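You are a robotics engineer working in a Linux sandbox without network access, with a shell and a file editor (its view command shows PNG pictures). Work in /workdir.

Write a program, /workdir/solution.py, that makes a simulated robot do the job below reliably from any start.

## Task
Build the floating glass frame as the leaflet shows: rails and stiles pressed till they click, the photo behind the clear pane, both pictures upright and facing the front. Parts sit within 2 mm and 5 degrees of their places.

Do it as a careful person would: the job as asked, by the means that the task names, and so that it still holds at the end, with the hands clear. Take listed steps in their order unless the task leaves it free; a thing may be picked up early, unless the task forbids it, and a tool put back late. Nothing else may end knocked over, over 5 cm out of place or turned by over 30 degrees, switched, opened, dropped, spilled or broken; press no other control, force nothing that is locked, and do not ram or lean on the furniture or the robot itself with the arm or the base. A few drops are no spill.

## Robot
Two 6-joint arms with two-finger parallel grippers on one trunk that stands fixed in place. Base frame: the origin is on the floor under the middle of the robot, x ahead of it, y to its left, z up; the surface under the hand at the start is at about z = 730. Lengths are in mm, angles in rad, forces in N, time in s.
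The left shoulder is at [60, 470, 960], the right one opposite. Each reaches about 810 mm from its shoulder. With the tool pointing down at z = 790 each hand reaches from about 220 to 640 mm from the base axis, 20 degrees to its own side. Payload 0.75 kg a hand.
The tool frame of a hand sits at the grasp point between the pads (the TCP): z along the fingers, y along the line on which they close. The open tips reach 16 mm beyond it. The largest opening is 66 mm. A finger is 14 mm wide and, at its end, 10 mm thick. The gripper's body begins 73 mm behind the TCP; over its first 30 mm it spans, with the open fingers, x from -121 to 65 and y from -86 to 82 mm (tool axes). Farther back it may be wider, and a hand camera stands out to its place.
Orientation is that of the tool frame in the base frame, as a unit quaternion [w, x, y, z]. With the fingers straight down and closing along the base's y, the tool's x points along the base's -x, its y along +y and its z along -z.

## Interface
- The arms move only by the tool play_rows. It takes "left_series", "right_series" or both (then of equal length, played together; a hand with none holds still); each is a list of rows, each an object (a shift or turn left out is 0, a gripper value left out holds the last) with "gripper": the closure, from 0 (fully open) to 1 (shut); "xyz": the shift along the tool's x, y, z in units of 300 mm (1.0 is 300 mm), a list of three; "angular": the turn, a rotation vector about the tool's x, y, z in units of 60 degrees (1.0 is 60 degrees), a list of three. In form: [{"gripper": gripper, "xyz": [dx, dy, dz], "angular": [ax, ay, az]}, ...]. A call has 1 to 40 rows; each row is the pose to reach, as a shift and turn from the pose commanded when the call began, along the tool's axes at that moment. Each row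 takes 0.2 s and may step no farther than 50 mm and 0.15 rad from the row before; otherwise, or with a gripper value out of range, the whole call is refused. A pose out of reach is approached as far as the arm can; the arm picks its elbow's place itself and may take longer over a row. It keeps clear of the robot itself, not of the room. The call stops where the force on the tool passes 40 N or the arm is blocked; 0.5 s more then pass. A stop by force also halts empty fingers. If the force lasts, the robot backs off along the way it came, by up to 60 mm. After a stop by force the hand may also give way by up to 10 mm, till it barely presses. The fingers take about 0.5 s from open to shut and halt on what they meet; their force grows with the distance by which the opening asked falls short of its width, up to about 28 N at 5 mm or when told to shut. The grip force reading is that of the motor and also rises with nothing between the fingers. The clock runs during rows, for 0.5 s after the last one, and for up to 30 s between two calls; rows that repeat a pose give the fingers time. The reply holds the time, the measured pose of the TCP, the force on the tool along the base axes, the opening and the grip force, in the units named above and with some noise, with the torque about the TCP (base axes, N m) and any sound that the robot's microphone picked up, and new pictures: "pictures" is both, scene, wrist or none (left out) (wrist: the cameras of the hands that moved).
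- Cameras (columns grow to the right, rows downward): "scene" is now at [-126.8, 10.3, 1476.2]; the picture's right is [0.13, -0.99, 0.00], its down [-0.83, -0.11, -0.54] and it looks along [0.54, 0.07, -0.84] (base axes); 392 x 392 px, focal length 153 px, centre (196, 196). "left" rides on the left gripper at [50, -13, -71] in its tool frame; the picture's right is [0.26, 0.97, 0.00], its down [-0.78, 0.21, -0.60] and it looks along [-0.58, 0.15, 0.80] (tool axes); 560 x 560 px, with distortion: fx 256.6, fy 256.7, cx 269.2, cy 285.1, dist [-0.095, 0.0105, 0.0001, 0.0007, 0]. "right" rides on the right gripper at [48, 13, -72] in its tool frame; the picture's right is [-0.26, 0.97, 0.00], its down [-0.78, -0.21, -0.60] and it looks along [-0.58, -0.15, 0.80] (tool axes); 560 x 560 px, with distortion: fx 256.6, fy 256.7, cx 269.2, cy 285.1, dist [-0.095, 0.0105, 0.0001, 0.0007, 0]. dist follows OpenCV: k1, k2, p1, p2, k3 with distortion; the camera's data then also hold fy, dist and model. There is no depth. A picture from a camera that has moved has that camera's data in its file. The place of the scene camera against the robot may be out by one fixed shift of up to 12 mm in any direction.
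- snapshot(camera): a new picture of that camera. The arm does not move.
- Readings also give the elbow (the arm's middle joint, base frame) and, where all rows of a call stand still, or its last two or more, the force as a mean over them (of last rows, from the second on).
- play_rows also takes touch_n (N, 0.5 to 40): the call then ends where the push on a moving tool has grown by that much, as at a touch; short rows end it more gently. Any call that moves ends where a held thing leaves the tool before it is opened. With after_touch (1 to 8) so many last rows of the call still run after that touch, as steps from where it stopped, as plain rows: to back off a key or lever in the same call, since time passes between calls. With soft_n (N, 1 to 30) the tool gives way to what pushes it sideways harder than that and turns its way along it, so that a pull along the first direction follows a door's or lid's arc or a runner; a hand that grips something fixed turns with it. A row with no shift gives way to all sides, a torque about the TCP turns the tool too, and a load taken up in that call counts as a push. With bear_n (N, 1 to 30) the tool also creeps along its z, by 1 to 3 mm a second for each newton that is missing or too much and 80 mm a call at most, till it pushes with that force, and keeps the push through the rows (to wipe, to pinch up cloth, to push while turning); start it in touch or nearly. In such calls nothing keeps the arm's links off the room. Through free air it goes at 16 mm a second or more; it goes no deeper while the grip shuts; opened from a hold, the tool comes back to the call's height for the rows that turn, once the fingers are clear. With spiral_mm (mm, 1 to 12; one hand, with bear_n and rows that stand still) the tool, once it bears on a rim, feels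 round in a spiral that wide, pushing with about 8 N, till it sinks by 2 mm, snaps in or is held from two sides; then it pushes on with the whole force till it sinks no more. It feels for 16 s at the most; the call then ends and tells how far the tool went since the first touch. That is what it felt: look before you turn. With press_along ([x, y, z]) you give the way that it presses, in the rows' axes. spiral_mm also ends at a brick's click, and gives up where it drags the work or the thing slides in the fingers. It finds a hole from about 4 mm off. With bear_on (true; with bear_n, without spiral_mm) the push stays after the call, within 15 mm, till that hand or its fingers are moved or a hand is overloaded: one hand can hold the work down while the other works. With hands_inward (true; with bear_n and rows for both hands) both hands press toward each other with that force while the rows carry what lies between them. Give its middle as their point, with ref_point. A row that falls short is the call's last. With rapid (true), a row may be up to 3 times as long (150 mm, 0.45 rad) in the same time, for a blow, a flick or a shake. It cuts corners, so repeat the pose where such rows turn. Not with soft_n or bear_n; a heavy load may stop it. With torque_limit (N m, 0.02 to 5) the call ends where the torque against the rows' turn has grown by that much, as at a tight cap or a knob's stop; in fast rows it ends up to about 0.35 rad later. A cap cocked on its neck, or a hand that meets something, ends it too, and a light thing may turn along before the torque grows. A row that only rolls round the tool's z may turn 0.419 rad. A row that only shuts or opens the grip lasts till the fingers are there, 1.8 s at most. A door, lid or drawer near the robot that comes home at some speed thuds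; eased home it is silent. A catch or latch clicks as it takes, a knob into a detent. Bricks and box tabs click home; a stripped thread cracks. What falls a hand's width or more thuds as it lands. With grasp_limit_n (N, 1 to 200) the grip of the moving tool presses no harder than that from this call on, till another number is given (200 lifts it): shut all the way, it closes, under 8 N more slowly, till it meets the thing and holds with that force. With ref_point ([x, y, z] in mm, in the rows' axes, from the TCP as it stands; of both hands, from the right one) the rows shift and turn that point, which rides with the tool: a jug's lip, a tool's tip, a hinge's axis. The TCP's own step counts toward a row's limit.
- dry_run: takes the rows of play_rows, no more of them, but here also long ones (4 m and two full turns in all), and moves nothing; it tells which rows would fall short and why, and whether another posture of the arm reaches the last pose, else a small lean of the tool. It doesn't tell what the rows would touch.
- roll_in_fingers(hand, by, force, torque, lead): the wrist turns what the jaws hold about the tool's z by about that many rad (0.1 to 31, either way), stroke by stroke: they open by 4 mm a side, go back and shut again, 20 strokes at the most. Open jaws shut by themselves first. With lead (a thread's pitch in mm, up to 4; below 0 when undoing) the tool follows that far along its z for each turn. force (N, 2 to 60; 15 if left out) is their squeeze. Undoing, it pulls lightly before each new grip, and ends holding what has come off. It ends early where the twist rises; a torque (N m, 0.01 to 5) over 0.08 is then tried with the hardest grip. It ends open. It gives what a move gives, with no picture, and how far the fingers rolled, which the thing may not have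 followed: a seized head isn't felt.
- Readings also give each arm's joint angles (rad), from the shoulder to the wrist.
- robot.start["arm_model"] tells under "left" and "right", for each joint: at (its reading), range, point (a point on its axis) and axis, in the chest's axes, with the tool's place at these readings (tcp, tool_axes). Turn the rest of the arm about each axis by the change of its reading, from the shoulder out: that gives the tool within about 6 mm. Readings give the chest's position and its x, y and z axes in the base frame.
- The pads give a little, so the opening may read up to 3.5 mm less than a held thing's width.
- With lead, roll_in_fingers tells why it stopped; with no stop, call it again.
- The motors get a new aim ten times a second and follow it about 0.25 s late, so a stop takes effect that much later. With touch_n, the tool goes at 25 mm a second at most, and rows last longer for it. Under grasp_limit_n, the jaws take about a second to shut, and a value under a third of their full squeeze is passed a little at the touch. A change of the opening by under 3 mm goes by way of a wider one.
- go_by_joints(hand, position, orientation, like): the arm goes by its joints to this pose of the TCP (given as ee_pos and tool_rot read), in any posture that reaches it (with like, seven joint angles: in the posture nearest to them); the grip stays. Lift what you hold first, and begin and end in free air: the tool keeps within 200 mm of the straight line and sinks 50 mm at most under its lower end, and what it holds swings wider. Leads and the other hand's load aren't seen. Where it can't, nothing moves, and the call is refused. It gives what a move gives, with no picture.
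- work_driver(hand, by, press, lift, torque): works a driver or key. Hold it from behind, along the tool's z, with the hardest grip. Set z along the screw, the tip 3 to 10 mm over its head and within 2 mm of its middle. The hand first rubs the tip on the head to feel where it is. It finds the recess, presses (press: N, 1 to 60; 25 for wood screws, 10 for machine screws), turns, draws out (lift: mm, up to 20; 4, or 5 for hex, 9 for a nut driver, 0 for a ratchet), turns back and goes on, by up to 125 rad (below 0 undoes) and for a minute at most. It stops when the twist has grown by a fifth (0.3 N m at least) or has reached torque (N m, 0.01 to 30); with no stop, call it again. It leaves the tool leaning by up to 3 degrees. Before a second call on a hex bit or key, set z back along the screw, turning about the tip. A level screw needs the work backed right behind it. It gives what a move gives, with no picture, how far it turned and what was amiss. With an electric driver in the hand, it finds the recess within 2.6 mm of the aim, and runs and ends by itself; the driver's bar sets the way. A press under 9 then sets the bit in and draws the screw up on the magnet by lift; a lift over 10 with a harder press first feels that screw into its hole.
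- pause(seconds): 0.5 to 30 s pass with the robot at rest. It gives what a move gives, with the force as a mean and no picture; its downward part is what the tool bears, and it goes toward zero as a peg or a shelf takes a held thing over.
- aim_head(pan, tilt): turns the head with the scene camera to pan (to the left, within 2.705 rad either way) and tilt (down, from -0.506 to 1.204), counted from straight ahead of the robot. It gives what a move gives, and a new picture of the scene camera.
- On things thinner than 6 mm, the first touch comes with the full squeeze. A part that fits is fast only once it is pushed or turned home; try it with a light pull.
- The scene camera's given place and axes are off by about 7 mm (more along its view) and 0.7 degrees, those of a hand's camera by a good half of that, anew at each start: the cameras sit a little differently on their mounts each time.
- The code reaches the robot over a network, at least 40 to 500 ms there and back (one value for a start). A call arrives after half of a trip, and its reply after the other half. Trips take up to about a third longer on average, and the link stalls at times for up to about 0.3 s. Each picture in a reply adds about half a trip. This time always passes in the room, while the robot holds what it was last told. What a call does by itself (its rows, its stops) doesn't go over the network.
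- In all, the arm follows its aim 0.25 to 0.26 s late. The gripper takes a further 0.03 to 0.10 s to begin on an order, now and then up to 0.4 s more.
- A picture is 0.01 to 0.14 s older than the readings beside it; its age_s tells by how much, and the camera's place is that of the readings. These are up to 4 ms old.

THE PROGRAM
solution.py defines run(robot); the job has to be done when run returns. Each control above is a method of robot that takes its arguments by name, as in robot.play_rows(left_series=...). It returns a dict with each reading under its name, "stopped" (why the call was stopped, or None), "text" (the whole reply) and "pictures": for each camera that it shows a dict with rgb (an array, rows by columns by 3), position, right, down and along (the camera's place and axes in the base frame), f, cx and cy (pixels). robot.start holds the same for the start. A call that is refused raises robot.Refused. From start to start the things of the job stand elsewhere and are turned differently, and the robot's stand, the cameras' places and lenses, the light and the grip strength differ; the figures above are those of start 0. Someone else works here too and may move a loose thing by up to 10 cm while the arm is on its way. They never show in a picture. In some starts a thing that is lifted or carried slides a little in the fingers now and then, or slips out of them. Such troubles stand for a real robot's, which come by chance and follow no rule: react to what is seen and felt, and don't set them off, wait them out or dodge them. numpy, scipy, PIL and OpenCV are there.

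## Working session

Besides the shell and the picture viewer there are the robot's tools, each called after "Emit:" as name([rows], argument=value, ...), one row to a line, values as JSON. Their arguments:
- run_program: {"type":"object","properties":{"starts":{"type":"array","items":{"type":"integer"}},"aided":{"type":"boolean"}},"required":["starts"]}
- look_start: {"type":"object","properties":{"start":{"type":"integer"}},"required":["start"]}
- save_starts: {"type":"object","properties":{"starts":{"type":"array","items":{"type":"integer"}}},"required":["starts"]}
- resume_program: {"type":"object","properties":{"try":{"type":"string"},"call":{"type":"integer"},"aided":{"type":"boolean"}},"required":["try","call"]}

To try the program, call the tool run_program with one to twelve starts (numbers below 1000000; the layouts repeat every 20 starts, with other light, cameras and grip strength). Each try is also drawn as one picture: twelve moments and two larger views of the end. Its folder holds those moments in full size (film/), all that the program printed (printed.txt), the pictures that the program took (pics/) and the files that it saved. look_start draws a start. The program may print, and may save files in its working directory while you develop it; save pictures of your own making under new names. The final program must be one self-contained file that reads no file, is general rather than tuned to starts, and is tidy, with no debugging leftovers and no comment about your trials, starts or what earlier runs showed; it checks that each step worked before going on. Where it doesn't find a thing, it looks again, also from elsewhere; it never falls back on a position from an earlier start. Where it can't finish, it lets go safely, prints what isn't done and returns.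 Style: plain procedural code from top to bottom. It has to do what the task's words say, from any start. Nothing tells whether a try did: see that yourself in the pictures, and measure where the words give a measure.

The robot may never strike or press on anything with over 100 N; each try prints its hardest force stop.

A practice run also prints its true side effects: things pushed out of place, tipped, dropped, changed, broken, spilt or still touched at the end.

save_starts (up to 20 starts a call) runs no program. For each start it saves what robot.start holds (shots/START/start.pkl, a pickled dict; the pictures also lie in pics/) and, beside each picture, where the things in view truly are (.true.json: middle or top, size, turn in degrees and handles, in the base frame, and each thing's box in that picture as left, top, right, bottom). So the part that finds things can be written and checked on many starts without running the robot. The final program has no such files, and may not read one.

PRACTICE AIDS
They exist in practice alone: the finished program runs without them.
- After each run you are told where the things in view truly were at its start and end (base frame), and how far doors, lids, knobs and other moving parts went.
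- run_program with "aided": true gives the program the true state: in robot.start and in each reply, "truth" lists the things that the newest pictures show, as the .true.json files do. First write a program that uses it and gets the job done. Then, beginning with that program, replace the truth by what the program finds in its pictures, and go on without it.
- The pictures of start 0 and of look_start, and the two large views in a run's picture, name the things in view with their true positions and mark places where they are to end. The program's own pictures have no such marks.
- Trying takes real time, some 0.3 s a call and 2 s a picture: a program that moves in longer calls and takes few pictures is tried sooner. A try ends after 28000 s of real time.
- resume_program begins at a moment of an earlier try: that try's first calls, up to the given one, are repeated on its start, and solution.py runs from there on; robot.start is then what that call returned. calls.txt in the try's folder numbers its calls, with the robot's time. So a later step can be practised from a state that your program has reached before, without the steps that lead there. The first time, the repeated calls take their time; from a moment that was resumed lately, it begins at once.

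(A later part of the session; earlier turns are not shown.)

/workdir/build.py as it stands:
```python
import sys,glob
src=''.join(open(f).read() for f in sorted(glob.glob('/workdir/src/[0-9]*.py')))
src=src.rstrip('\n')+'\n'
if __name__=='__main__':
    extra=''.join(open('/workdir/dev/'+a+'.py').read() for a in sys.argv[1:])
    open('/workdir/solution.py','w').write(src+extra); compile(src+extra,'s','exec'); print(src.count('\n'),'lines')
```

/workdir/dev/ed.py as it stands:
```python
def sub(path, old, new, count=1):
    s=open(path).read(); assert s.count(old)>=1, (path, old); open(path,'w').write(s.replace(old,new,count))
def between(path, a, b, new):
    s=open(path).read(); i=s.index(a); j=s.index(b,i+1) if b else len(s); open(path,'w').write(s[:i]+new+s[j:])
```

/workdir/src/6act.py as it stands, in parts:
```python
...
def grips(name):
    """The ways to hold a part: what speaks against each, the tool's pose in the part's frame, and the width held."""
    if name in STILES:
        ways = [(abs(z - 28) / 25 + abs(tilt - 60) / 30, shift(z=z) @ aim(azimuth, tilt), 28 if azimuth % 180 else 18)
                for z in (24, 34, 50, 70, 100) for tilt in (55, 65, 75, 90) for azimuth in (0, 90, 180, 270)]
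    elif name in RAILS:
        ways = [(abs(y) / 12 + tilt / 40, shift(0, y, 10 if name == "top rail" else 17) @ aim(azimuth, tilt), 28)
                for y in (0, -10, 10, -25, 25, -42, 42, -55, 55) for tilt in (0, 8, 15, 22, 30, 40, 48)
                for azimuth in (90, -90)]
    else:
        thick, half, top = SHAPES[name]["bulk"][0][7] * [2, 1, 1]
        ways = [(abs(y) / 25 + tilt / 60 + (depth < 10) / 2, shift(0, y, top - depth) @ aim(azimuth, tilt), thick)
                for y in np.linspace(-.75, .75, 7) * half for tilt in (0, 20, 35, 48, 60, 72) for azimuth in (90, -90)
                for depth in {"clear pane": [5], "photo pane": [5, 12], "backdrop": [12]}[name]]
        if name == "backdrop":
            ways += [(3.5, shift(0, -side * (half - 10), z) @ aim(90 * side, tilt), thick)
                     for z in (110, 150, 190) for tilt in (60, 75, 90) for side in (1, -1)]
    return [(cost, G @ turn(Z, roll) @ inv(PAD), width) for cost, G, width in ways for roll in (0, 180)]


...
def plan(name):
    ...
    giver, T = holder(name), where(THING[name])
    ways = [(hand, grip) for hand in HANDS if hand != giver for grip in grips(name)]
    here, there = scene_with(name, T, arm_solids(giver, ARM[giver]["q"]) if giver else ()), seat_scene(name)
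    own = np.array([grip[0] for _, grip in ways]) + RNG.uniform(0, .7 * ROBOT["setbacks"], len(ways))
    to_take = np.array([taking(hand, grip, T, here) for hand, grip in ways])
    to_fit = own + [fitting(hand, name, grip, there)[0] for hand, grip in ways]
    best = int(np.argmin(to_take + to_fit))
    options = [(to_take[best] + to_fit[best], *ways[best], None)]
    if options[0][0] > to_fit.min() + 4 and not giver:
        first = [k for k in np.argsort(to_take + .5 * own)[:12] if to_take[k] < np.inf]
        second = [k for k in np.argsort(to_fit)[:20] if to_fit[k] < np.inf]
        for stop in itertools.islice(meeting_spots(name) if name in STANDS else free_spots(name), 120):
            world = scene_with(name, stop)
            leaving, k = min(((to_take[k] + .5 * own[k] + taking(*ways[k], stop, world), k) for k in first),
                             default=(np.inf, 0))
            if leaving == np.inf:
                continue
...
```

```bash
cd /workdir; cat > /tmp/e.py <<'E'
exec(open('dev/ed.py').read())
f='src/6act.py'
sub(f,"ways = [(abs(z - 28) / 25 + abs(tilt - 60) / 30,","ways = [(abs(z - 28) / 12 + abs(tilt - 60) / 30,")
sub(f,"to_fit.min() + 4 and not giver","to_fit.min() + 3 and not giver")
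E
python /tmp/e.py; (python dev/fake.py -q 0 1 4 6 > /tmp/f1.txt 2>&1 & python dev/fake.py -q 8 10 11 14 > /tmp/f2.txt 2>&1; wait); cat /tmp/f1.txt /tmp/f2.txt; python build.py dbg2 t9; cat resume.txt; du -sh runs; df -h /workdir | tail -1
```

```text
layout 0 [475.  50.]
  bottom l 4.5 [42 17] ->  bottom l 0.0 [ 0 17]  first  r 0.8 [ 0 24] ->  first  l 0.5 [ 0 24]  second r 0.5 [ 0 24]  photo  l 0.3 [  0 134]  clear  l 0.8 [  0 141]  top ra r 0.2 [ 0 10] ->  top ra l 0.4 [ 0 10]  backdr r 1.7 [-22 203] t 639

layout 1 [525.   0.]
  bottom l 4.5 [-42  17] ->  bottom l 0.8 [ 0 17]  first  r 0.8 [ 0 24] ->  first  l 0.5 [ 0 24]  second r 1.0 [ 0 34]  photo  l 1.3 [  0 141]  clear  l 1.3 [  0 141]  top ra r 1.0 [ 0 10]  backdr r 1.9 [-22 203] t 560

layout 4 [575.  50.]
  bottom l 4.5 [42 17] ->  bottom l 0.8 [ 0 17]  first  r 1.5 [ 0 34] ->  first  l 0.5 [ 0 24]  second r 0.5 [ 0 24]  photo  l 1.3 [  0 141]  clear  l 1.3 [  0 141]  top ra r 0.0 [ 0 10] ->  top ra l 1.2 [ 0 10]  backdr r 3.0 [-45 203] ->  backdr l 3.0 [ 45 203] t 609

layout 6 [525. 100.]
  bottom l 4.8 [55 17] ->  bottom l 0.0 [ 0 17]  first  r 0.5 [ 0 24] ->  first  l 0.5 [ 0 24]  second r 2.0 [ 0 50]  photo  l 0.6 [  0 134]  clear  l 0.8 [  0 141]  top ra r 0.0 [ 0 10] ->  top ra l 0.4 [ 0 10]  backdr r 2.6 [-45 203] ->  backdr l 0.6 [  0 203] t 641

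layout 8 [475. 150.]
  bottom l 0.0 [ 0 17]  first  l 3.7 [ 0 70]  second r 0.8 [ 0 24] ->  second l 0.5 [ 0 24]  photo  l 0.0 [  0 134]  clear  l 0.5 [  0 141]  top ra r 0.0 [ 0 10] ->  top ra l 0.0 [ 0 10]  backdr l 3.0 [ 45 203] t 545

layout 10 [475.   0.]
  bottom l 0.2 [ 0 17]  first  r 0.7 [ 0 34]  second r 0.5 [ 0 24]  photo  l 0.6 [  0 134]  clear  l 1.1 [  0 141]  top ra r 0.6 [ 0 10]  backdr r 0.6 [  0 203] t 490

layout 11 [475. 100.]
  bottom l 0.0 [ 0 17]  first  r 0.7 [ 0 34] ->  first  l 0.5 [ 0 24]  second r 0.5 [ 0 24]  photo  l 0.3 [  0 134]  clear  l 0.8 [  0 141]  top ra r 0.0 [ 0 10] ->  top ra l 0.0 [ 0 10]  backdr r 2.8 [-45 203] t 608

layout 14 [475. -50.]
  bottom l 4.0 [42 17] ->  bottom r 0.0 [ 0 17]  first  r 0.5 [ 0 24]  second r 1.3 [ 0 24] ->  second r 0.5 [ 0 24]  photo  l 1.1 [ 13 134]  clear  l 1.1 [  0 141]  top ra r 2.3 [25 10]  backdr r 0.6 [  0 203] t 575
1737 lines
013_start3 51
013_start10 56
013_start8 47
4.1G	runs
/dev/vda        252G  5.6G   76G   7% /
```

Emit:
run_program(starts=[40,41,42,43,44,46,48,50,51,54,57,59])

```text
start 40: the program ran to its end; ended at 857 s after 435 calls; force stops 0; side effects: ff photo is still touched; picture: runs/023_start40/film.png
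truly, at the start (base frame, mm): sunset photo pane middle [443.0, 290.0, 816.0], turned -90.0 degrees; clear cover pane middle [518.0, 350.0, 816.0], turned -90.0 degrees; backdrop picture middle [538.0, -205.0, 850.0], turned -90.0 degrees; mortised bottom rail middle [395.0, 299.0, 751.0], turned -98.0 degrees; grooved stile middle [368.0, -132.0, 753.0], turned -88.0 degrees; grooved stile middle [360.0, -186.0, 753.0], turned -93.0 degrees; nailed top rail middle [412.0, -285.0, 747.0], turned -137.0 degrees; floating frame parts board middle [425.0, 50.0, 745.0], turned -90.0 degrees; weighted plinth middle [475.0, 50.0, 749.0], turned -90.0 degrees; round foot middle [520.0, -445.0, 739.0], turned -90.0 degrees
truly, at the end (base frame, mm): sunset photo pane middle [434.0, 83.0, 988.0], turned -98.0 degrees; clear cover pane middle [518.0, 350.0, 816.0], turned -90.0 degrees; backdrop picture middle [536.0, -205.0, 850.0], turned -90.0 degrees; mortised bottom rail middle [430.0, 73.0, 764.0], turned 81.0 degrees; grooved stile middle [438.0, 130.0, 844.0], turned 81.0 degrees; grooved stile middle [422.0, 17.0, 844.0], turned 82.0 degrees; nailed top rail middle [412.0, -285.0, 747.0], turned -137.0 degrees; weighted plinth middle [456.0, 70.0, 749.0], turned -99.0 degrees; floating frame parts board middle [425.0, 50.0, 745.0], turned -90.0 degrees; floating glass frame leaflet middle [756.0, 41.0, 863.0], turned -86.0 degrees
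The bottom rail is in its place.
The first stile is in its place.
The second stile is in its place.
the photo pane does not go into its seat; trying again
the photo pane does not go into its seat; trying again
for from now on
       ~~~~^^^^^^^^^^^^^^^^
  File "solution.py", line 745, in send
    reply = call("play_rows", **{hand + "_series": rows})
  File "solution.py", line 1782, in call
    if DBG['t'] > DBG.get('cap', 1e9): raise Cap()
                                       ^^^^^^^^^^^
<run_path>.Cap

start 41: the program ran to its end; ended at 785 s after 445 calls; force stops 0; side effects: ff photo is still touched; picture: runs/023_start41/film.png
truly, at the start (base frame, mm): sunset photo pane middle [493.0, 240.0, 816.0], turned -90.0 degrees; clear cover pane middle [568.0, 300.0, 816.0], turned -90.0 degrees; backdrop picture middle [588.0, -255.0, 850.0], turned -90.0 degrees; mortised bottom rail middle [434.0, 259.0, 751.0], turned 66.0 degrees; grooved stile middle [418.0, -182.0, 753.0], turned -88.0 degrees; grooved stile middle [410.0, -236.0, 753.0], turned -93.0 degrees; nailed top rail middle [415.0, -320.0, 747.0], turned -2.0 degrees; floating frame parts board middle [475.0, 0.0, 745.0], turned -90.0 degrees; weighted plinth middle [525.0, 0.0, 749.0], turned -90.0 degrees
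truly, at the end (base frame, mm): sunset photo pane middle [497.0, 5.0, 990.0], turned -91.0 degrees; clear cover pane middle [566.0, 301.0, 816.0], turned -90.0 degrees; backdrop picture middle [586.0, -254.0, 850.0], turned -90.0 degrees; mortised bottom rail middle [493.0, -1.0, 764.0], turned -90.0 degrees; grooved stile middle [492.0, -58.0, 845.0], turned 91.0 degrees; grooved stile middle [493.0, 56.0, 844.0], turned 90.0 degrees; nailed top rail middle [415.0, -320.0, 747.0], turned -2.0 degrees; weighted plinth middle [519.0, -1.0, 749.0], turned -90.0 degrees; floating frame parts board middle [474.0, 0.0, 745.0], turned -90.0 degrees; floating glass frame leaflet middle [775.0, -45.0, 863.0], turned -88.0 degrees
the bottom rail is not where it was; trying again
The bottom rail is in its place.
The first stile is in its place.
The second stile is in its place.
the photo pane does not go into its seat; trying again
the photo pane does not go into its seat; trying again
ke_view(call("snapshot", camera=hand)["pictures"][hand], ARM[hand]["camera"])
                                  ~~~~^^^^^^^^^^^^^^^^^^^^^^^^^
  File "solution.py", line 1782, in call
    if DBG['t'] > DBG.get('cap', 1e9): raise Cap()
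                                       ^^^^^^^^^^^
<run_path>.Cap

start 42: the program ran to its end; ended at 1285 s after 752 calls; force stops 0; side effects: ff top is still touched; picture: runs/023_start42/film.png
truly, at the start (base frame, mm): sunset photo pane middle [443.0, 290.0, 816.0], turned -90.0 degrees; clear cover pane middle [518.0, 350.0, 816.0], turned -90.0 degrees; backdrop picture middle [538.0, -205.0, 850.0], turned -90.0 degrees; mortised bottom rail middle [402.0, 293.0, 751.0], turned 96.0 degrees; grooved stile middle [368.0, -132.0, 753.0], turned -88.0 degrees; grooved stile middle [360.0, -186.0, 753.0], turned -93.0 degrees; nailed top rail middle [365.0, -270.0, 747.0], turned -2.0 degrees; floating frame parts board middle [425.0, 50.0, 745.0], turned -90.0 degrees; weighted plinth middle [475.0, 50.0, 749.0], turned -90.0 degrees; round foot middle [520.0, -445.0, 739.0], turned -90.0 degrees
truly, at the end (base frame, mm): sunset photo pane middle [444.0, 56.0, 844.0], turned -92.0 degrees; clear cover pane middle [441.0, 56.0, 844.0], turned 88.0 degrees; backdrop picture middle [536.0, -204.0, 850.0], turned -90.0 degrees; mortised bottom rail middle [442.0, 56.0, 764.0], turned -92.0 degrees; grooved stile middle [444.0, 113.0, 844.0], turned 88.0 degrees; grooved stile middle [441.0, -1.0, 844.0], turned 88.0 degrees; nailed top rail middle [444.0, 53.0, 935.0], turned 87.0 degrees; weighted plinth middle [468.0, 55.0, 749.0], turned -92.0 degrees; floating frame parts board middle [424.0, 51.0, 745.0], turned -90.0 degrees; floating glass frame leaflet middle [774.0, 64.0, 863.0], turned -78.0 degrees
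The bottom rail is in its place.
The first stile is in its place.
The second stile is in its place.
The photo pane is in its place.
the clear pane does not go into its seat; trying again
the clear pane does not go into its seat; trying again
The clear pane is in its place.
for from now on
       ~~~~^^^^^^^^^^^^^^^^
  File "solution.py", line 745, in send
    reply = call("play_rows", **{hand + "_series": rows})
  File "solution.py", line 1782, in call
    if DBG['t'] > DBG.get('cap', 1e9): raise Cap()
                                       ^^^^^^^^^^^
<run_path>.Cap

start 43: the program ran to its end; ended at 793 s after 370 calls; force stops 0; side effects: ff photo is still touched; picture: runs/023_start43/film.png
truly, at the start (base frame, mm): sunset photo pane middle [443.0, 290.0, 816.0], turned -90.0 degrees; clear cover pane middle [518.0, 350.0, 816.0], turned -90.0 degrees; backdrop picture middle [538.0, -205.0, 850.0], turned -90.0 degrees; mortised bottom rail middle [335.0, 301.0, 751.0], turned 73.0 degrees; grooved stile middle [368.0, -132.0, 753.0], turned -88.0 degrees; grooved stile middle [360.0, -186.0, 753.0], turned -93.0 degrees; nailed top rail middle [346.0, -259.0, 747.0], turned -177.0 degrees; floating frame parts board middle [425.0, 50.0, 745.0], turned -90.0 degrees; weighted plinth middle [475.0, 50.0, 749.0], turned -90.0 degrees; round foot middle [520.0, -445.0, 739.0], turned -90.0 degrees; floating glass frame leaflet middle [750.0, 6.0, 863.0], turned -80.0 degrees
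truly, at the end (base frame, mm): sunset photo pane middle [433.0, 75.0, 1007.0], turned -90.0 degrees; clear cover pane middle [517.0, 350.0, 816.0], turned -90.0 degrees; backdrop picture middle [536.0, -205.0, 850.0], turned -90.0 degrees; mortised bottom rail middle [436.0, 61.0, 764.0], turned -92.0 degrees; grooved stile middle [435.0, 4.0, 844.0], turned 91.0 degrees; grooved stile middle [438.0, 118.0, 844.0], turned 87.0 degrees; nailed top rail middle [346.0, -259.0, 747.0], turned -177.0 degrees; weighted plinth middle [462.0, 60.0, 749.0], turned -92.0 degrees; floating frame parts board middle [425.0, 50.0, 745.0], turned -90.0 degrees; floating glass frame leaflet middle [750.0, 6.0, 863.0], turned -80.0 degrees
The bottom rail is in its place.
The first stile is in its place.
The second stile is in its place.
the photo pane does not go into its seat; trying again
the photo pane does not go into its seat; trying again
ke_view(call("snapshot", camera=hand)["pictures"][hand], ARM[hand]["camera"])
                                  ~~~~^^^^^^^^^^^^^^^^^^^^^^^^^
  File "solution.py", line 1782, in call
    if DBG['t'] > DBG.get('cap', 1e9): raise Cap()
                                       ^^^^^^^^^^^
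<run_path>.Cap

start 44: the program ran to its end; ended at 155 s after 31 calls; force stops 0; side effects: none; picture: runs/023_start44/film.png
truly, at the start (base frame, mm): sunset photo pane middle [543.0, 290.0, 816.0], turned -90.0 degrees; clear cover pane middle [618.0, 350.0, 816.0], turned -90.0 degrees; backdrop picture middle [638.0, -205.0, 850.0], turned -90.0 degrees; mortised bottom rail middle [478.0, 288.0, 751.0], turned 103.0 degrees; grooved stile middle [468.0, -132.0, 753.0], turned -88.0 degrees; grooved stile middle [460.0, -186.0, 753.0], turned -93.0 degrees; nailed top rail middle [465.0, -270.0, 747.0], turned -2.0 degrees
truly, at the end (base frame, mm): sunset photo pane middle [543.0, 290.0, 816.0], turned -90.0 degrees; clear cover pane middle [618.0, 350.0, 816.0], turned -90.0 degrees; backdrop picture middle [638.0, -205.0, 850.0], turned -90.0 degrees; mortised bottom rail middle [478.0, 288.0, 751.0], turned 103.0 degrees; grooved stile middle [468.0, -132.0, 753.0], turned -88.0 degrees; grooved stile middle [460.0, -186.0, 753.0], turned -93.0 degrees; nailed top rail middle [465.0, -270.0, 747.0], turned -2.0 degrees
Giving up: not all rails and stiles are to be found. Not fitted: bottom rail, first stile, second stile, photo pane, clear pane, top rail, backdrop.

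start 46: the program ran to its end; ended at 1199 s after 622 calls; force stops 0; side effects: none; picture: runs/023_start46/film.png
truly, at the start (base frame, mm): sunset photo pane middle [493.0, 340.0, 816.0], turned -90.0 degrees; clear cover pane middle [568.0, 400.0, 816.0], turned -90.0 degrees; backdrop picture middle [588.0, -155.0, 850.0], turned -90.0 degrees; mortised bottom rail middle [407.0, 342.0, 751.0], turned 154.0 degrees; grooved stile middle [418.0, -82.0, 753.0], turned -88.0 degrees; grooved stile middle [410.0, -136.0, 753.0], turned -93.0 degrees; nailed top rail middle [415.0, -220.0, 747.0], turned -2.0 degrees; floating frame parts board middle [475.0, 100.0, 745.0], turned -90.0 degrees; weighted plinth middle [525.0, 100.0, 749.0], turned -90.0 degrees
truly, at the end (base frame, mm): sunset photo pane middle [492.0, 109.0, 844.0], turned -93.0 degrees; clear cover pane middle [488.0, 109.0, 844.0], turned 87.0 degrees; backdrop picture middle [552.0, 106.0, 852.0], turned -93.0 degrees; mortised bottom rail middle [490.0, 109.0, 764.0], turned 87.0 degrees; grooved stile middle [487.0, 52.0, 844.0], turned 88.0 degrees; grooved stile middle [493.0, 166.0, 844.0], turned 87.0 degrees; nailed top rail middle [490.0, 109.0, 922.0], turned 87.0 degrees; round foot middle [570.0, -395.0, 739.0], turned -90.0 degrees; finial collar middle [570.0, -475.0, 735.0], turned -90.0 degrees
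The bottom rail is in its place.
the first stile is not between the fingers; trying again
The first stile is in its place.
The second stile is in its place.
the photo pane does not go into its seat; trying again
The photo pane is in its place.
the clear pane does not go into its seat; trying again
the clear pane does not go into its seat; trying again
The clear pane is in its place.
The top rail is in its place.
The backdrop is in its place.

start 48: the program ran to its end; ended at 838 s after 495 calls; force stops 0; side effects: none; picture: runs/023_start48/film.png
truly, at the start (base frame, mm): sunset photo pane middle [443.0, 390.0, 816.0], turned -90.0 degrees; clear cover pane middle [518.0, 450.0, 816.0], turned -90.0 degrees; backdrop picture middle [538.0, -105.0, 850.0], turned -90.0 degrees; mortised bottom rail middle [317.0, 408.0, 751.0], turned 146.0 degrees; grooved stile middle [368.0, -32.0, 753.0], turned -88.0 degrees; grooved stile middle [360.0, -86.0, 753.0], turned -93.0 degrees; nailed top rail middle [365.0, -170.0, 747.0], turned -2.0 degrees; floating frame parts board middle [425.0, 150.0, 745.0], turned -90.0 degrees; weighted plinth middle [475.0, 150.0, 749.0], turned -90.0 degrees; round foot middle [520.0, -345.0, 739.0], turned -90.0 degrees
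truly, at the end (base frame, mm): sunset photo pane middle [432.0, 176.0, 844.0], turned -98.0 degrees; backdrop picture middle [491.0, 166.0, 852.0], turned -98.0 degrees; mortised bottom rail middle [430.0, 175.0, 764.0], turned 82.0 degrees; grooved stile middle [438.0, 232.0, 844.0], turned 82.0 degrees; grooved stile middle [422.0, 119.0, 844.0], turned 82.0 degrees; nailed top rail middle [430.0, 175.0, 922.0], turned 82.0 degrees; ball bead middle [520.0, -515.0, 744.0], turned -90.0 degrees; finial collar middle [520.0, -425.0, 735.0], turned -90.0 degrees; round foot middle [520.0, -345.0, 739.0], turned -90.0 degrees; spacer ring middle [520.0, -595.0, 734.0], turned -90.0 degrees
The bottom rail is in its place.
The first stile is in its place.
The second stile is in its place.
The photo pane is in its place.
The clear pane is in its place.
The top rail is in its place.
The backdrop is in its place.

start 50: the program ran to its end; ended at 1083 s after 544 calls; force stops 0; side effects: ff cover is still touched; picture: runs/023_start50/film.png
truly, at the start (base frame, mm): sunset photo pane middle [443.0, 240.0, 816.0], turned -90.0 degrees; clear cover pane middle [518.0, 300.0, 816.0], turned -90.0 degrees; backdrop picture middle [538.0, -255.0, 850.0], turned -90.0 degrees; mortised bottom rail middle [346.0, 254.0, 751.0], turned -5.0 degrees; grooved stile middle [368.0, -182.0, 753.0], turned -88.0 degrees; grooved stile middle [360.0, -236.0, 753.0], turned -93.0 degrees; nailed top rail middle [365.0, -320.0, 747.0], turned -2.0 degrees; floating frame parts board middle [425.0, 0.0, 745.0], turned -90.0 degrees; weighted plinth middle [475.0, 0.0, 749.0], turned -90.0 degrees
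truly, at the end (base frame, mm): sunset photo pane middle [441.0, 16.0, 844.0], turned -92.0 degrees; clear cover pane middle [438.0, 13.0, 995.0], turned -91.0 degrees; backdrop picture middle [536.0, -254.0, 850.0], turned -90.0 degrees; mortised bottom rail middle [441.0, 16.0, 764.0], turned -92.0 degrees; grooved stile middle [439.0, -41.0, 844.0], turned 90.0 degrees; grooved stile middle [442.0, 73.0, 844.0], turned 88.0 degrees; nailed top rail middle [365.0, -320.0, 747.0], turned -2.0 degrees; weighted plinth middle [467.0, 15.0, 749.0], turned -92.0 degrees; floating frame parts board middle [424.0, 0.0, 745.0], turned -90.0 degrees; floating glass frame leaflet middle [748.0, -29.0, 863.0], turned -100.0 degrees
The bottom rail is in its place.
the grip on the first stile does not suit its place; trying again
The first stile is in its place.
The second stile is in its place.
the photo pane has slipped out of the fingers; trying again
The photo pane is in its place.
the clear pane has slipped out of the fingers; trying again
the clear pane does not go into its seat; trying again
the clear pane does not go into its seat; trying again
for from now on
       ~~~~^^^^^^^^^^^^^^^^
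  File "solution.py", line 745, in send
    reply = call("play_rows", **{hand + "_series": rows})
  File "solution.py", line 1782, in call
    if DBG['t'] > DBG.get('cap', 1e9): raise Cap()
                                       ^^^^^^^^^^^
<run_path>.Cap

start 51: the program ran to its end; ended at 159 s after 31 calls; force stops 0; side effects: none; picture: runs/023_start51/film.png
truly, at the start (base frame, mm): sunset photo pane middle [443.0, 340.0, 816.0], turned -90.0 degrees; clear cover pane middle [518.0, 400.0, 816.0], turned -90.0 degrees; backdrop picture middle [538.0, -155.0, 850.0], turned -90.0 degrees; mortised bottom rail middle [335.0, 340.0, 751.0], turned -86.0 degrees; grooved stile middle [368.0, -82.0, 753.0], turned -88.0 degrees; grooved stile middle [360.0, -136.0, 753.0], turned -93.0 degrees; nailed top rail middle [365.0, -220.0, 747.0], turned -2.0 degrees; floating frame parts board middle [425.0, 100.0, 745.0], turned -90.0 degrees; weighted plinth middle [475.0, 100.0, 749.0], turned -90.0 degrees; round foot middle [520.0, -395.0, 739.0], turned -90.0 degrees
truly, at the end (base frame, mm): sunset photo pane middle [443.0, 340.0, 816.0], turned -90.0 degrees; clear cover pane middle [518.0, 400.0, 816.0], turned -90.0 degrees; backdrop picture middle [538.0, -155.0, 850.0], turned -90.0 degrees; mortised bottom rail middle [335.0, 340.0, 751.0], turned -86.0 degrees; grooved stile middle [368.0, -82.0, 753.0], turned -88.0 degrees; grooved stile middle [360.0, -136.0, 753.0], turned -93.0 degrees; nailed top rail middle [365.0, -220.0, 747.0], turned -2.0 degrees; round foot middle [520.0, -395.0, 739.0], turned -90.0 degrees; finial collar middle [520.0, -475.0, 735.0], turned -90.0 degrees; ball bead middle [520.0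, -565.0, 744.0], turned -90.0 degrees
Giving up: not all rails and stiles are to be found. Not fitted: bottom rail, first stile, second stile, photo pane, clear pane, top rail, backdrop.

start 54: the program ran to its end; ended at 923 s after 539 calls; force stops 0; side effects: ff cover is still touched; picture: runs/023_start54/film.png
truly, at the start (base frame, mm): sunset photo pane middle [443.0, 190.0, 816.0], turned -90.0 degrees; clear cover pane middle [518.0, 250.0, 816.0], turned -90.0 degrees; backdrop picture middle [538.0, -305.0, 850.0], turned -90.0 degrees; mortised bottom rail middle [375.0, 187.0, 751.0], turned -107.0 degrees; grooved stile middle [368.0, -232.0, 753.0], turned -88.0 degrees; grooved stile middle [360.0, -286.0, 753.0], turned -93.0 degrees; nailed top rail middle [423.0, -371.0, 747.0], turned -157.0 degrees; floating frame parts board middle [425.0, -50.0, 745.0], turned -90.0 degrees; weighted plinth middle [475.0, -50.0, 749.0], turned -90.0 degrees; round foot middle [520.0, -545.0, 739.0], turned -90.0 degrees
truly, at the end (base frame, mm): sunset photo pane middle [439.0, -52.0, 844.0], turned -91.0 degrees; clear cover pane middle [429.0, -44.0, 1004.0], turned -90.0 degrees; backdrop picture middle [536.0, -305.0, 850.0], turned -90.0 degrees; mortised bottom rail middle [440.0, -51.0, 764.0], turned 89.0 degrees; grooved stile middle [439.0, -108.0, 844.0], turned 90.0 degrees; grooved stile middle [441.0, 6.0, 844.0], turned 90.0 degrees; nailed top rail middle [423.0, -371.0, 747.0], turned -157.0 degrees; weighted plinth middle [466.0, -52.0, 749.0], turned -91.0 degrees; floating frame parts board middle [425.0, -50.0, 745.0], turned -90.0 degrees; floating glass frame leaflet middle [767.0, -73.0, 863.0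], turned -91.0 degrees
the bottom rail has slipped out of the fingers; trying again
The bottom rail is in its place.
The first stile is in its place.
The second stile is in its place.
The photo pane is in its place.
the clear pane does not go into its seat; trying again
the clear pane does not go into its seat; trying again
the clear pane does not go into its seat; trying again
ke_view(call("snapshot", camera=hand)["pictures"][hand], ARM[hand]["camera"])
                                  ~~~~^^^^^^^^^^^^^^^^^^^^^^^^^
  File "solution.py", line 1782, in call
    if DBG['t'] > DBG.get('cap', 1e9): raise Cap()
                                       ^^^^^^^^^^^
<run_path>.Cap

start 57: the program ran to its end; ended at 1053 s after 512 calls; force stops 0; side effects: ff cover is still touched; picture: runs/023_start57/film.png
truly, at the start (base frame, mm): sunset photo pane middle [443.0, 240.0, 816.0], turned -90.0 degrees; clear cover pane middle [518.0, 300.0, 816.0], turned -90.0 degrees; backdrop picture middle [538.0, -255.0, 850.0], turned -90.0 degrees; mortised bottom rail middle [335.0, 240.0, 751.0], turned -86.0 degrees; grooved stile middle [368.0, -182.0, 753.0], turned -88.0 degrees; grooved stile middle [360.0, -236.0, 753.0], turned -93.0 degrees; nailed top rail middle [364.0, -336.0, 747.0], turned 179.0 degrees; floating frame parts board middle [425.0, 0.0, 745.0], turned -90.0 degrees; weighted plinth middle [475.0, 0.0, 749.0], turned -90.0 degrees; round foot middle [520.0, -495.0, 739.0], turned -90.0 degrees; tapered stem middle [610.0, -495.0, 741.0], turned -90.0 degrees; floating glass frame leaflet middle [763.0, 57.0, 863.0], turned -98.0 degrees
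truly, at the end (base frame, mm): sunset photo pane middle [429.0, 34.0, 844.0], turned -102.0 degrees; clear cover pane middle [430.0, 36.0, 990.0], turned 78.0 degrees; backdrop picture middle [536.0, -255.0, 850.0], turned -90.0 degrees; mortised bottom rail middle [429.0, 33.0, 764.0], turned -103.0 degrees; grooved stile middle [441.0, 89.0, 844.0], turned 77.0 degrees; grooved stile middle [417.0, -22.0, 846.0], turned -101.0 degrees; nailed top rail middle [364.0, -336.0, 747.0], turned 179.0 degrees; weighted plinth middle [454.0, 27.0, 749.0], turned -103.0 degrees; floating frame parts board middle [425.0, 0.0, 745.0], turned -90.0 degrees; floating glass frame leaflet middle [763.0, 57.0, 863.0], turned -98.0 degrees
The bottom rail is in its place.
The first stile is in its place.
the second stile is not where it was; trying again
The second stile is in its place.
the photo pane does not go into its seat; trying again
The photo pane is in its place.
the clear pane does not go into its seat; trying again
the clear pane does not go into its seat; trying again
the clear pane does not go into its seat; trying again
ke_view(call("snapshot", camera=hand)["pictures"][hand], ARM[hand]["camera"])
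                                  ~~~~^^^^^^^^^^^^^^^^^^^^^^^^^
  File "solution.py", line 1782, in call
    if DBG['t'] > DBG.get('cap', 1e9): raise Cap()
                                       ^^^^^^^^^^^
<run_path>.Cap

start 59: the program ran to its end; ended at 349 s after 105 calls; force stops 0; side effects: none; picture: runs/023_start59/film.png
truly, at the start (base frame, mm): sunset photo pane middle [443.0, 290.0, 816.0], turned -90.0 degrees; clear cover pane middle [518.0, 350.0, 816.0], turned -90.0 degrees; backdrop picture middle [538.0, -205.0, 850.0], turned -90.0 degrees; mortised bottom rail middle [335.0, 290.0, 751.0], turned -86.0 degrees; grooved stile middle [368.0, -132.0, 753.0], turned -88.0 degrees; grooved stile middle [360.0, -186.0, 753.0], turned -93.0 degrees; nailed top rail middle [365.0, -270.0, 747.0], turned -2.0 degrees; floating frame parts board middle [425.0, 50.0, 745.0], turned -90.0 degrees; weighted plinth middle [475.0, 50.0, 749.0], turned -90.0 degrees
truly, at the end (base frame, mm): sunset photo pane middle [443.0, 290.0, 816.0], turned -90.0 degrees; clear cover pane middle [518.0, 350.0, 816.0], turned -90.0 degrees; backdrop picture middle [537.0, -205.0, 850.0], turned -90.0 degrees; mortised bottom rail middle [448.0, 51.0, 764.0], turned 90.0 degrees; grooved stile middle [368.0, -132.0, 753.0], turned -88.0 degrees; grooved stile middle [447.0, 108.0, 844.0], turned 90.0 degrees; nailed top rail middle [365.0, -270.0, 747.0], turned -2.0 degrees; round foot middle [520.0, -445.0, 739.0], turned -90.0 degrees; finial collar middle [520.0, -525.0, 735.0], turned -90.0 degrees; ball bead middle [520.0, -615.0, 744.0], turned -90.0 degrees
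The bottom rail is in its place.
The first stile is in its place.
no grip on the second stile leads to its place; trying again
no grip on the second stile leads to its place; trying again
no grip on the second stile leads to its place; trying again
no grip on the second stile leads to its place; trying again
no grip on the second stile leads to its place; trying again
no grip on the second stile leads to its place; trying again
Giving up: the second stile could not be fitted. Not fitted: second stile, photo pane, clear pane, top rail, backdrop.
```

```bash
cd /workdir
grep -n "BEGIN\|RESULT\|PRINT\|PLAN" runs/023_start41/log.txt | cut -c1-170 | sed 's/  */ /g' | head -60
```

```text
20:[9 56s] PLAN bottom rail left cost 4.5 pad [ 0. -42. 17.] dir [ 0. 0.64 -0.77] camx [-0. -0.77 -0.64] stop [-170.98 61.33 -20. -0. 0. -179.39] 11.
27:[12 83s] PRINT the bottom rail is not where it was; trying again
35:[18 102s] PLAN bottom rail left cost 0.8 pad [ 0. 0. 17.] dir [ 0. 0.5 -0.87] camx [-0. -0.87 -0.5 ] stop None 4.0s
56:[27 124s] BEGIN carry_over bottom rail
68:[32 149s] RESULT carry_over bottom rail None
69:[32 149s] BEGIN enter bottom rail
96:[42 166s] RESULT enter bottom rail True
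97:[42 166s] BEGIN push_home bottom rail 0
133:[57 180s] RESULT push_home bottom rail True
134:[57 180s] BEGIN let_go bottom rail
144:[62 186s] RESULT let_go bottom rail None
147:[62 186s] PRINT The bottom rail is in its place.
148:[62 186s] PLAN first stile right cost 0.8 pad [ 0. 0. 24.] dir [-0.97 0. -0.26] camx [ 0.26 -0. -0.97] stop [-208.86 -111.37 -6.01 -78.48 -62.84 -78.48] 3.
186:[79 227s] PLAN first stile left cost 0.5 pad [ 0. 0. 24.] dir [-0.91 0. -0.42] camx [ 0.42 -0. -0.91] stop None 2.0s
209:[89 248s] BEGIN carry_over first stile
220:[94 270s] RESULT carry_over first stile None
221:[94 270s] BEGIN enter first stile
248:[104 284s] RESULT enter first stile True
249:[104 284s] BEGIN push_home first stile 0
258:[107 288s] RESULT push_home first stile True
259:[107 288s] BEGIN let_go first stile
268:[112 293s] RESULT let_go first stile None
271:[112 293s] PRINT The first stile is in its place.
272:[112 293s] PLAN second stile right cost 0.5 pad [ 0. 0. 24.] dir [-0.91 0. -0.42] camx [ 0.42 -0. -0.91] stop None 2.6s
295:[122 314s] BEGIN carry_over second stile
309:[129 345s] RESULT carry_over second stile None
310:[129 345s] BEGIN enter second stile
340:[140 359s] RESULT enter second stile True
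341:[140 359s] BEGIN push_home second stile 1
342:[140 359s] RESULT push_home second stile True
343:[140 359s] BEGIN let_go second stile
352:[145 364s] RESULT let_go second stile None
355:[145 364s] PRINT The second stile is in its place.
356:[145 364s] PLAN photo pane left cost 1.3 pad [ 0. 0. 141.] dir [ 0. -0.74 -0.67] camx [-0. 0.67 -0.74] stop None 1.5s
380:[155 378s] BEGIN carry_over photo pane
393:[161 399s] RESULT carry_over photo pane None
394:[161 399s] BEGIN enter photo pane
437:[179 417s] BEGIN probe photo pane
459:[187 431s] RESULT probe photo pane True
467:[190 434s] RESULT enter photo pane False
476:[194 438s] BEGIN enter photo pane
495:[201 444s] BEGIN probe photo pane
502:[203 449s] RESULT probe photo pane True
524:[212 462s] RESULT enter photo pane False
533:[216 465s] BEGIN enter photo pane
542:[219 468s] BEGIN probe photo pane
561:[226 480s] RESULT probe photo pane True
576:[232 489s] RESULT enter photo pane False
585:[236 493s] BEGIN enter photo pane
612:[247 504s] BEGIN probe photo pane
616:[248 508s] RESULT probe photo pane True
631:[254 516s] RESULT enter photo pane False
640:[258 520s] PRINT the photo pane does not go into its seat; trying again
644:[260 523s] BEGIN carry_over photo pane
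656:[265 538s] RESULT carry_over photo pane None
657:[265 538s] BEGIN enter photo pane
676:[272 544s] BEGIN probe photo pane
683:[274 549s] RESULT probe photo pane True
705:[283 563s] RESULT enter photo pane False
714:[287 566s] BEGIN enter photo pane
```

```bash
cd /workdir; cat > lr <<'E'
#!/bin/bash
# lr RUN from to : compact view
./lg $1 $2 $3 'miss \[|innov|moved|LOOK|BEGIN' | sed -E 's/ sd \[[^]]*\]//; s/ op [0-9.]+//; s/ [0-9]+s\]/]/; s/REL [a-z]+ [a-z]+/  R/; s/ at \[[^]]*\]//; s/plinth \[([-0-9.]+) ([-0-9.]+) ?[-0-9.]*\]/p \1 \2/; s/ F \[([-0-9.]+), ([-0-9.]+), ([-0-9.]+)\]/ F \1 \2 \3/; s/(HOVER|RESULT [a-z_]+) (photo pane|clear pane|top rail|bottom rail|first stile|second stile|backdrop)/\1/; s/ \(.low., array\(//; s/ seat \[0. 0. 0.\]//' | awk '/^\[[0-9]+\] [lr] /{printf "%s", $0; next} {sub(/^\[[0-9]+\] +/," "); print}' | cut -c1-${W:-260}
E
./lr 023_start41 161 236
```

```text
 R low [-0.8 -1.1 171.8] z [171.8 187. 187.] rot [-8.3 0. 0.3] seat [-0.3 -0.8 1.] p 522.7 -6.6
 RESULT carry_over None
[162] l 5 F 3.1 -1.5 -0.5  R low [0.9 -4. 162.1] z [162.2 177.5 177.5] rot [-8.4 -0.6 -0.2] seat [-0.3 -0.8 1.] p 522.7 -6.7
[165] l 6 F 5.8 -3.6 0.2 [166] l 4 F -3.6 1.8 -3.3  HOVER 2 moves low [-2.4 -2.7 155.1] high [-2.5 -1.7 169.7]
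 R low [-2.9 -3. 155.4] z [155.4 169.8 169.8] rot [-7.9 0.1 0.1] seat [-0.1 -0.4 0.8] p 522.7 -6.7
[169] l 3 F 2.3 -2.3 -0.7 [170] l 4 F -2.0 0.8 -3.5 [171] l 3 F 7.4 -4.3 1.4 [172] l 3 F -2.3 1.8 -3.6 [173] l 3 F 7.4 -4.7 0.3 [174] l 3 F 3.3 -0.2 -0.5 [175] l 3 F -5.9 3.6 -3.5 [176] l 3 F 6.8 -4.4 0.5 [177] l 3 F 6.8 -4.0 0.5  HOVER 9 moves low [-0.9 -2.2 
 R low [-1. -2.5 151.5] z [151.6 166. 166.] rot [-7.9 -0.2 0.3] seat [-0.1 -0.3 0.8] p 522.7 -6.6
 HOVER 0 moves low [-1. -2.5 151.5] high [-0.5 -1.5 166.]
[180] l 11 F -1.0 1.2 -3.0  FOOT low [-2.9 -3.2 142.6] high [-3. -2.1 157.7]
[181] l 5 F -1.6 0.4 -0.6  FOOT low [-3.3 -1.8 141.] high [-3.7 -0.7 155.6]
[182] l 5 F -2.6 1.5 -1.5 [183] l 3 F -5.9 4.4 -3.3 [184] l 3 F -1.0 0.3 -1.6 [185] l 3 F 1.0 -2.1 -1.4  HOVER 3 moves low [-2.3 -2.6 145.7] high [-1.7 -1.6 160.4]
[186] l 7 F 6.1 -4.4 0.9  FOOT low [-0.8 -2.7 140.3] high [-0.7 -1.7 154.9]
[187] l 5 F 6.6 -4.4 1.5  FOOT low [-0.7 -3. 136.4] high [-0.6 -1.9 151.3]
 RESULT probe True
[188] l 15 F 9.0 -5.6 4.8  FOOT low [2.9 3.4 141.3] high [3. 3.5 143.9]
 R low [2.9 4.4 142.5] z [142.5 144.2 144.2] rot [-0.9 -0.7 0.3] seat [-0.1 -0.5 0.7] p 522.8 -6.6
 RESULT enter False
[191] l 3 F 1.1 -0.8 -0.7 [192] l 5 F -7.8 5.6 -4.6  R low [3.4 4.2 155.7] z [155.7 157.5 157.5] rot [-1. -0.8 0.3] seat [-0.1 -0.3 0.6] p 522.9 -6.5
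[195] l 8 F 2.5 -1.9 -1.1  R low [-2.8 -3.1 154.3] z [154.3 169. 169.] rot [-8.1 0.3 -0.1] seat [0. -0.1 0.6] p 523. -6.6
[198] l 3 F 3.7 -1.8 -0.5 [199] l 3 F 0.9 0.3 -0.5  HOVER 2 moves low [-1.9 -3. 154.1] high [-1.2 -1.9 168.6]
 R low [-1.9 -2.7 154.] z [154.1 168.4 168.4] rot [-7.9 -0.1 0.3] seat [-0.2 -0.2 0.6] p 523. -6.6
 HOVER 0 moves low [-1.9 -2.7 154.] high [-1.4 -1.7 168.4]
[202] l 12 F 6.9 -5.0 1.4  FOOT low [-1.2 -2.3 138.4] high [-2. -1.2 153.1]
[203] l 4 F 2.0 -2.4 -1.8  FOOT low [-2. -3.1 138.7] high [-2.8 -2. 153.7]
 RESULT probe True
[204] l 15 F -7.9 6.1 -4.2  FOOT low [-0.2 2.6 153.7] high [-0.7 2.7 157.4]
 R low [0.6 1.2 153.5] z [153.5 158.3 158.4] rot [-2.6 -1.4 0.] seat [-0.2 -0.2 0.7] p 523. -6.5
[207] l 15 F -3.6 3.0 -4.6  FOOT low [-0. 3.7 142.8] high [0.1 3.8 145.7]
 R low [0.3 1.5 141.7] z [141.7 146.4 146.4] rot [-2.5 -0.5 -0.1] seat [-0.1 -0. 0.7] p 522.5 -6.4
[210] l 15 F -6.1 3.9 -5.3  FOOT low [2.3 6.2 144.8] high [2.2 6.2 147.5]
 R low [1.3 2.7 143.7] z [143.7 148.8 148.8] rot [-2.8 -0.4 0.1] seat [-0.1 -0. 0.7] p 522.7 -6.3
 RESULT enter False
[213] l 3 F 5.1 -2.6 0.4 [214] l 5 F 1.1 -0.3 -0.7  R low [1.2 1.9 156.8] z [156.9 162.5 162.5] rot [-3.1 -0.5 -0.2] seat [0.1 -0.1 0.7] p 522.6 -6.3
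[217] l 6 F 9.1 -5.8 2.1  R low [-1.2 -2.5 153.7] z [153.7 168. 168.] rot [-7.8 0.2 -0.1] seat [0.1 -0. 0.7] p 522.7 -6.4
 HOVER 0 moves low [-1.2 -2.5 153.7] high [-1.4 -1.5 168.]
[220] l 12 F 2.1 -0.5 -0.2  FOOT low [-0.6 -1.2 142.6] high [-0.7 -0.2 157.1]
[221] l 5 F 2.5 -1.2 -0.3  FOOT low [-1.5 -0.8 140.1] high [-1.4 0.2 154.4]
[222] l 5 F 3.3 -1.1 0.7 [223] l 3 F -6.3 4.6 -4.4 [224] l 5 F 2.3 -1.2 1.1 [225] l 3 F 1.1 -0.9 -0.9  HOVER 3 moves low [-2.4 -2.2 145.5] high [-2.7 -1.2 159.8]
[226] l 6 F 5.7 -5.3 -0.5  FOOT low [-2. -2.5 136.] high [-1.5 -1.5 150.2]
 RESULT probe True
[227] l 15 F -0.4 0.3 -1.4  FOOT low [1. 2.1 142.9] high [1.3 2.1 145.3]
 R low [1.4 1.3 142.9] z [142.9 146.4 146.5] rot [-1.9 -0.7 0.2] seat [0. -0.2 0.6] p 522.8 -6.5
[230] l 16 F 6.9 -5.5 2.9  FOOT low [1. 5.1 143.3] high [1.6 5.1 145.8]
 R low [2.3 4.6 143.] z [143.1 145.3 145.4] rot [-1.3 -1. 0.1] seat [-0. -0.1 0.5] p 522.8 -6.5
 RESULT enter False
[233] l 3 F -2.4 1.3 -3.5 [234] l 5 F -7.9 5.7 -4.2  R low [2.1 4.5 163.6] z [163.7 166.7 166.8] rot [-1.7 -1.3 0.5] seat [-0. -0.1 0.5] p 522.8 -6.5
```

```bash
cd /workdir; ./lg 023_start41 162 207 'LOOK|innov|moved|BEGIN|REL|RESULT' | sed -E 's/ [0-9]+s\]/]/; s/ op [0-9.]+//' | awk '/^\[[0-9]+\] [lr] /{printf "%s", $0; next} {sub(/^\[[0-9]+\] +/," "); print}' | cut -c1-200
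```

```text
[162] l 5 at [496.84 13.76 1090.79] F [3.1, -1.5, -0.5]  miss [0.85 -0.62 4.02] [-0.25 -0.6 -0.05] dq [-0.02 0.09 -0.8 0.13 0.08 -0.02] side [0 0 0 0 0 0]
[165] l 6 at [496.22 13.68 1076.46] F [5.8, -3.6, 0.2]  miss [0.21 -0.69 -5.34] [-0.09 0.28 0.02] dq [-0. 0.11 0.88 -0.48 -0.58 0.63] side [0 0 0 0 0 0]
[166] l 4 at [495.48 14.02 1083.91] F [-3.6, 1.8, -3.3]  miss [-0.53 -0.35 2.1] [0.05 0.06 -0.08] dq [-0.05 0.1 -0.61 0.18 0.42 -0.44] side [0 0 0 0 0 0]
 HOVER photo pane 2 moves low [-2.4 -2.7 155.1] high [-2.5 -1.7 169.7]
[169] l 3 at [495.6 14.32 1078.22] F [2.3, -2.3, -0.7]  miss [-0.53 -0.49 -3.41] [0.41 -0.11 -0.25] dq [-0.12 0.15 0.17 0.29 0. 0.27] side [0 0 0 0 0 0]
[170] l 4 at [495.96 14.47 1081.81] F [-2.0, 0.8, -3.5]  miss [-0.17 -0.34 0.18] [-0.17 0.48 0.16] dq [0.02 0.08 -0.09 -0.24 0.08 -0.38] side [0 0 0 0 0 0]
[171] l 3 at [497.09 14.75 1080.49] F [7.4, -4.3, 1.4]  miss [0.96 -0.06 -1.14] [0.01 -0.36 -0.04] dq [0.01 0.07 0.1 0.04 -0.26 0.42] side [0 0 0 0 0 0]
[172] l 3 at [495.93 15.07 1083.46] F [-2.3, 1.8, -3.6]  miss [-0.2 0.26 1.83] [-0.06 0.37 0.11] dq [0.05 0.05 -0.4 -0.03 0.36 -0.56] side [0 0 0 0 0 0]
[173] l 3 at [497.57 14.93 1080.74] F [7.4, -4.7, 0.3]  miss [1.44 0.12 -0.89] [0.19 -0.32 0.39] dq [-0.04 -0.04 0.14 0.4 -0.47 -0.08] side [0 0 0 0 0 0]
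[174] l 3 at [494.69 13.94 1081.62] F [3.3, -0.2, -0.5]  miss [-1.44 -0.87 -0.] [-0.17 0.03 -0.35] dq [-0.07 -0.02 0.14 -0.32 0.07 0.33] side [0 0 0 0 0 0]
[175] l 3 at [495.26 14.82 1081.2] F [-5.9, 3.6, -3.5]  miss [-0.86 0.01 -0.43] [0.08 0.43 -0.11] dq [0.01 0.1 -0.14 -0.07 0.37 -0.28] side [0 0 0 0 0 0]
[176] l 3 at [496.67 14.73 1081.89] F [6.8, -4.4, 0.5]  miss [0.54 -0.08 0.26] [0. -0.36 -0.05] dq [-0.01 0.01 -0.07 0.11 -0.11 0.24] side [0 0 0 0 0 0]
[177] l 3 at [496.7 14.9 1079.88] F [6.8, -4.0, 0.5]  miss [0.57 0.09 -1.75] [0.08 -0.14 0.2] dq [-0.02 -0.1 0.48 0.08 -0.46 0.2] side [0 0 0 0 0 0]
 HOVER photo pane 9 moves low [-0.9 -2.2 151.3] high [-0.6 -1.2 165.8]
 HOVER photo pane 0 moves low [-1. -2.5 151.5] high [-0.5 -1.5 166.]
[180] l 11 at [495.52 15. 1071.33] F [-1.0, 1.2, -3.0]  miss [-0.68 -0.02 3.22] [-0.25 0.19 -0.05] dq [0.03 -0.07 -0.35 -0.19 0.35 -0.32] side [0 0 0 0 0 0]
 FOOT low [-2.9 -3.2 142.6] high [-3. -2.1 157.7]
[181] l 5 at [495.03 15.68 1069.62] F [-1.6, 0.4, -0.6]  miss [-1.16 0.65 2.01] [0.04 0.19 -0.23] dq [0.04 -0.09 -0.25 0.01 0.54 -0.23] side [0 0 0 0 0 0]
 FOOT low [-3.3 -1.8 141.] high [-3.7 -0.7 155.6]
[182] l 5 at [494.01 15.72 1076.37] F [-2.6, 1.5, -1.5]  miss [-1.02 0.05 0.76] [-0.07 0.51 0.07] dq [0.01 -0.07 0.01 -0.17 0.23 -0.42] side [0 0 0 0 0 0]
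[183] l 3 at [495.79 15.83 1077.06] F [-5.9, 4.4, -3.3]  miss [-0.4 0.8 1.44] [0.11 -0.03 -0.15] dq [0.05 -0.07 -0.22 0.13 0.37 -0.11] side [0 0 0 0 0 0]
[184] l 3 at [496.7 14.94 1076.95] F [-1.0, 0.3, -1.6]  miss [0.5 -0.08 1.34] [-0.04 -0.39 -0.14] dq [0.01 0.06 -0.34 0.1 0.08 0.17] side [0 0 0 0 0 0]
[185] l 3 at [496.34 15.02 1074.33] F [1.0, -2.1, -1.4]  miss [0.15 -0.01 -1.28] [-0.04 0.2 0.29] dq [-0.01 -0.1 0.45 -0.09 -0.36 -0.07] side [0 0 0 0 0 0]
 HOVER photo pane 3 moves low [-2.3 -2.6 145.7] high [-1.7 -1.6 160.4]
[186] l 7 at [496.94 14.88 1068.9] F [6.1, -4.4, 0.9]  miss [0.75 -0.15 0.78] [-0.03 -0.09 0.1] dq [0.01 0.09 -0.29 0.09 0.01 -0.15] side [0 0 0 0 0 0]
 FOOT low [-0.8 -2.7 140.3] high [-0.7 -1.7 154.9]
[187] l 5 at [496.73 14.95 1065.06] F [6.6, -4.4, 1.5]  miss [0.53 -0.08 -0.81] [-0.14 -0.2 0.08] dq [0.01 -0.07 0.35 -0.17 -0.39 0.39] side [0 0 0 0 0 0]
 FOOT low [-0.7 -3. 136.4] high [-0.6 -1.9 151.3]
[188] l 15 at [498.85 3.05 1065.63] F [9.0, -5.6, 4.8]  FOOT low [2.9 3.4 141.3] high [3. 3.5 143.9]
[191] l 3 at [498.68 3.6 1068.54] F [1.1, -0.8, -0.7] [192] l 5 at [499.44 3.38 1079.78] F [-7.8, 5.6, -4.6]  miss [0.76 -0.21 -0.5] [0.05 -0.04 0.02] dq [0.01 0.28 -0.45 0.1 0.13 -0.11] side [0 0 0 0
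[195] l 8 at [496.08 15.27 1082.35] F [2.5, -1.9, -1.1]  miss [-0.21 -0.74 -4.34] [0.08 0.33 -0.14] dq [-0.03 0.25 0.36 -0.24 -0.11 0.3] side [0 0 0 0 0 0]
[198] l 3 at [496.38 15.82 1083.54] F [3.7, -1.8, -0.5]  miss [-0.08 0.07 2.2] [-0.21 -0.29 -0.19] dq [0.04 -0.06 -0.2 -0.13 0.11 0.24] side [0 0 0 0 0 0]
[199] l 3 at [496.37 15.09 1082.42] F [0.9, 0.3, -0.5]  miss [-0.09 -0.67 1.08] [0.08 -0.05 0.42] dq [-0.16 -0.17 0.05 0.35 -0.34 -0.51] side [0 0 0 0 0 0]
 HOVER photo pane 2 moves low [-1.9 -3. 154.1] high [-1.2 -1.9 168.6]
 HOVER photo pane 0 moves low [-1.9 -2.7 154.] high [-1.4 -1.7 168.4]
[202] l 12 at [495.84 16.21 1066.79] F [6.9, -5.0, 1.4]  miss [-0.44 0.43 -1.11] [-0.08 -0.3 -0.43] dq [0.06 -0.07 0.37 -0.28 -0.01 0.85] side [0 0 0 0 0 0]
 FOOT low [-1.2 -2.3 138.4] high [-2. -1.2 153.1]
[203] l 4 at [495.54 15.92 1067.19] F [2.0, -2.4, -1.8]  miss [-0.74 0.14 2.29] [-0.26 -0.12 -0.43] dq [0.07 -0.02 -0.26 -0.31 0.41 0.33] side [0 0 0 0 0 0]
 FOOT low [-2. -3.1 138.7] high [-2.8 -2. 153.7]
[204] l 15 at [494.64 4.67 1078.31] F [-7.9, 6.1, -4.2]  FOOT low [-0.2 2.6 153.7] high [-0.7 2.7 157.4]
[207] l 15 at [496.76 4.28 1067.47] F [-3.6, 3.0, -4.6]  FOOT low [-0. 3.7 142.8] high [0.1 3.8 145.7]
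```

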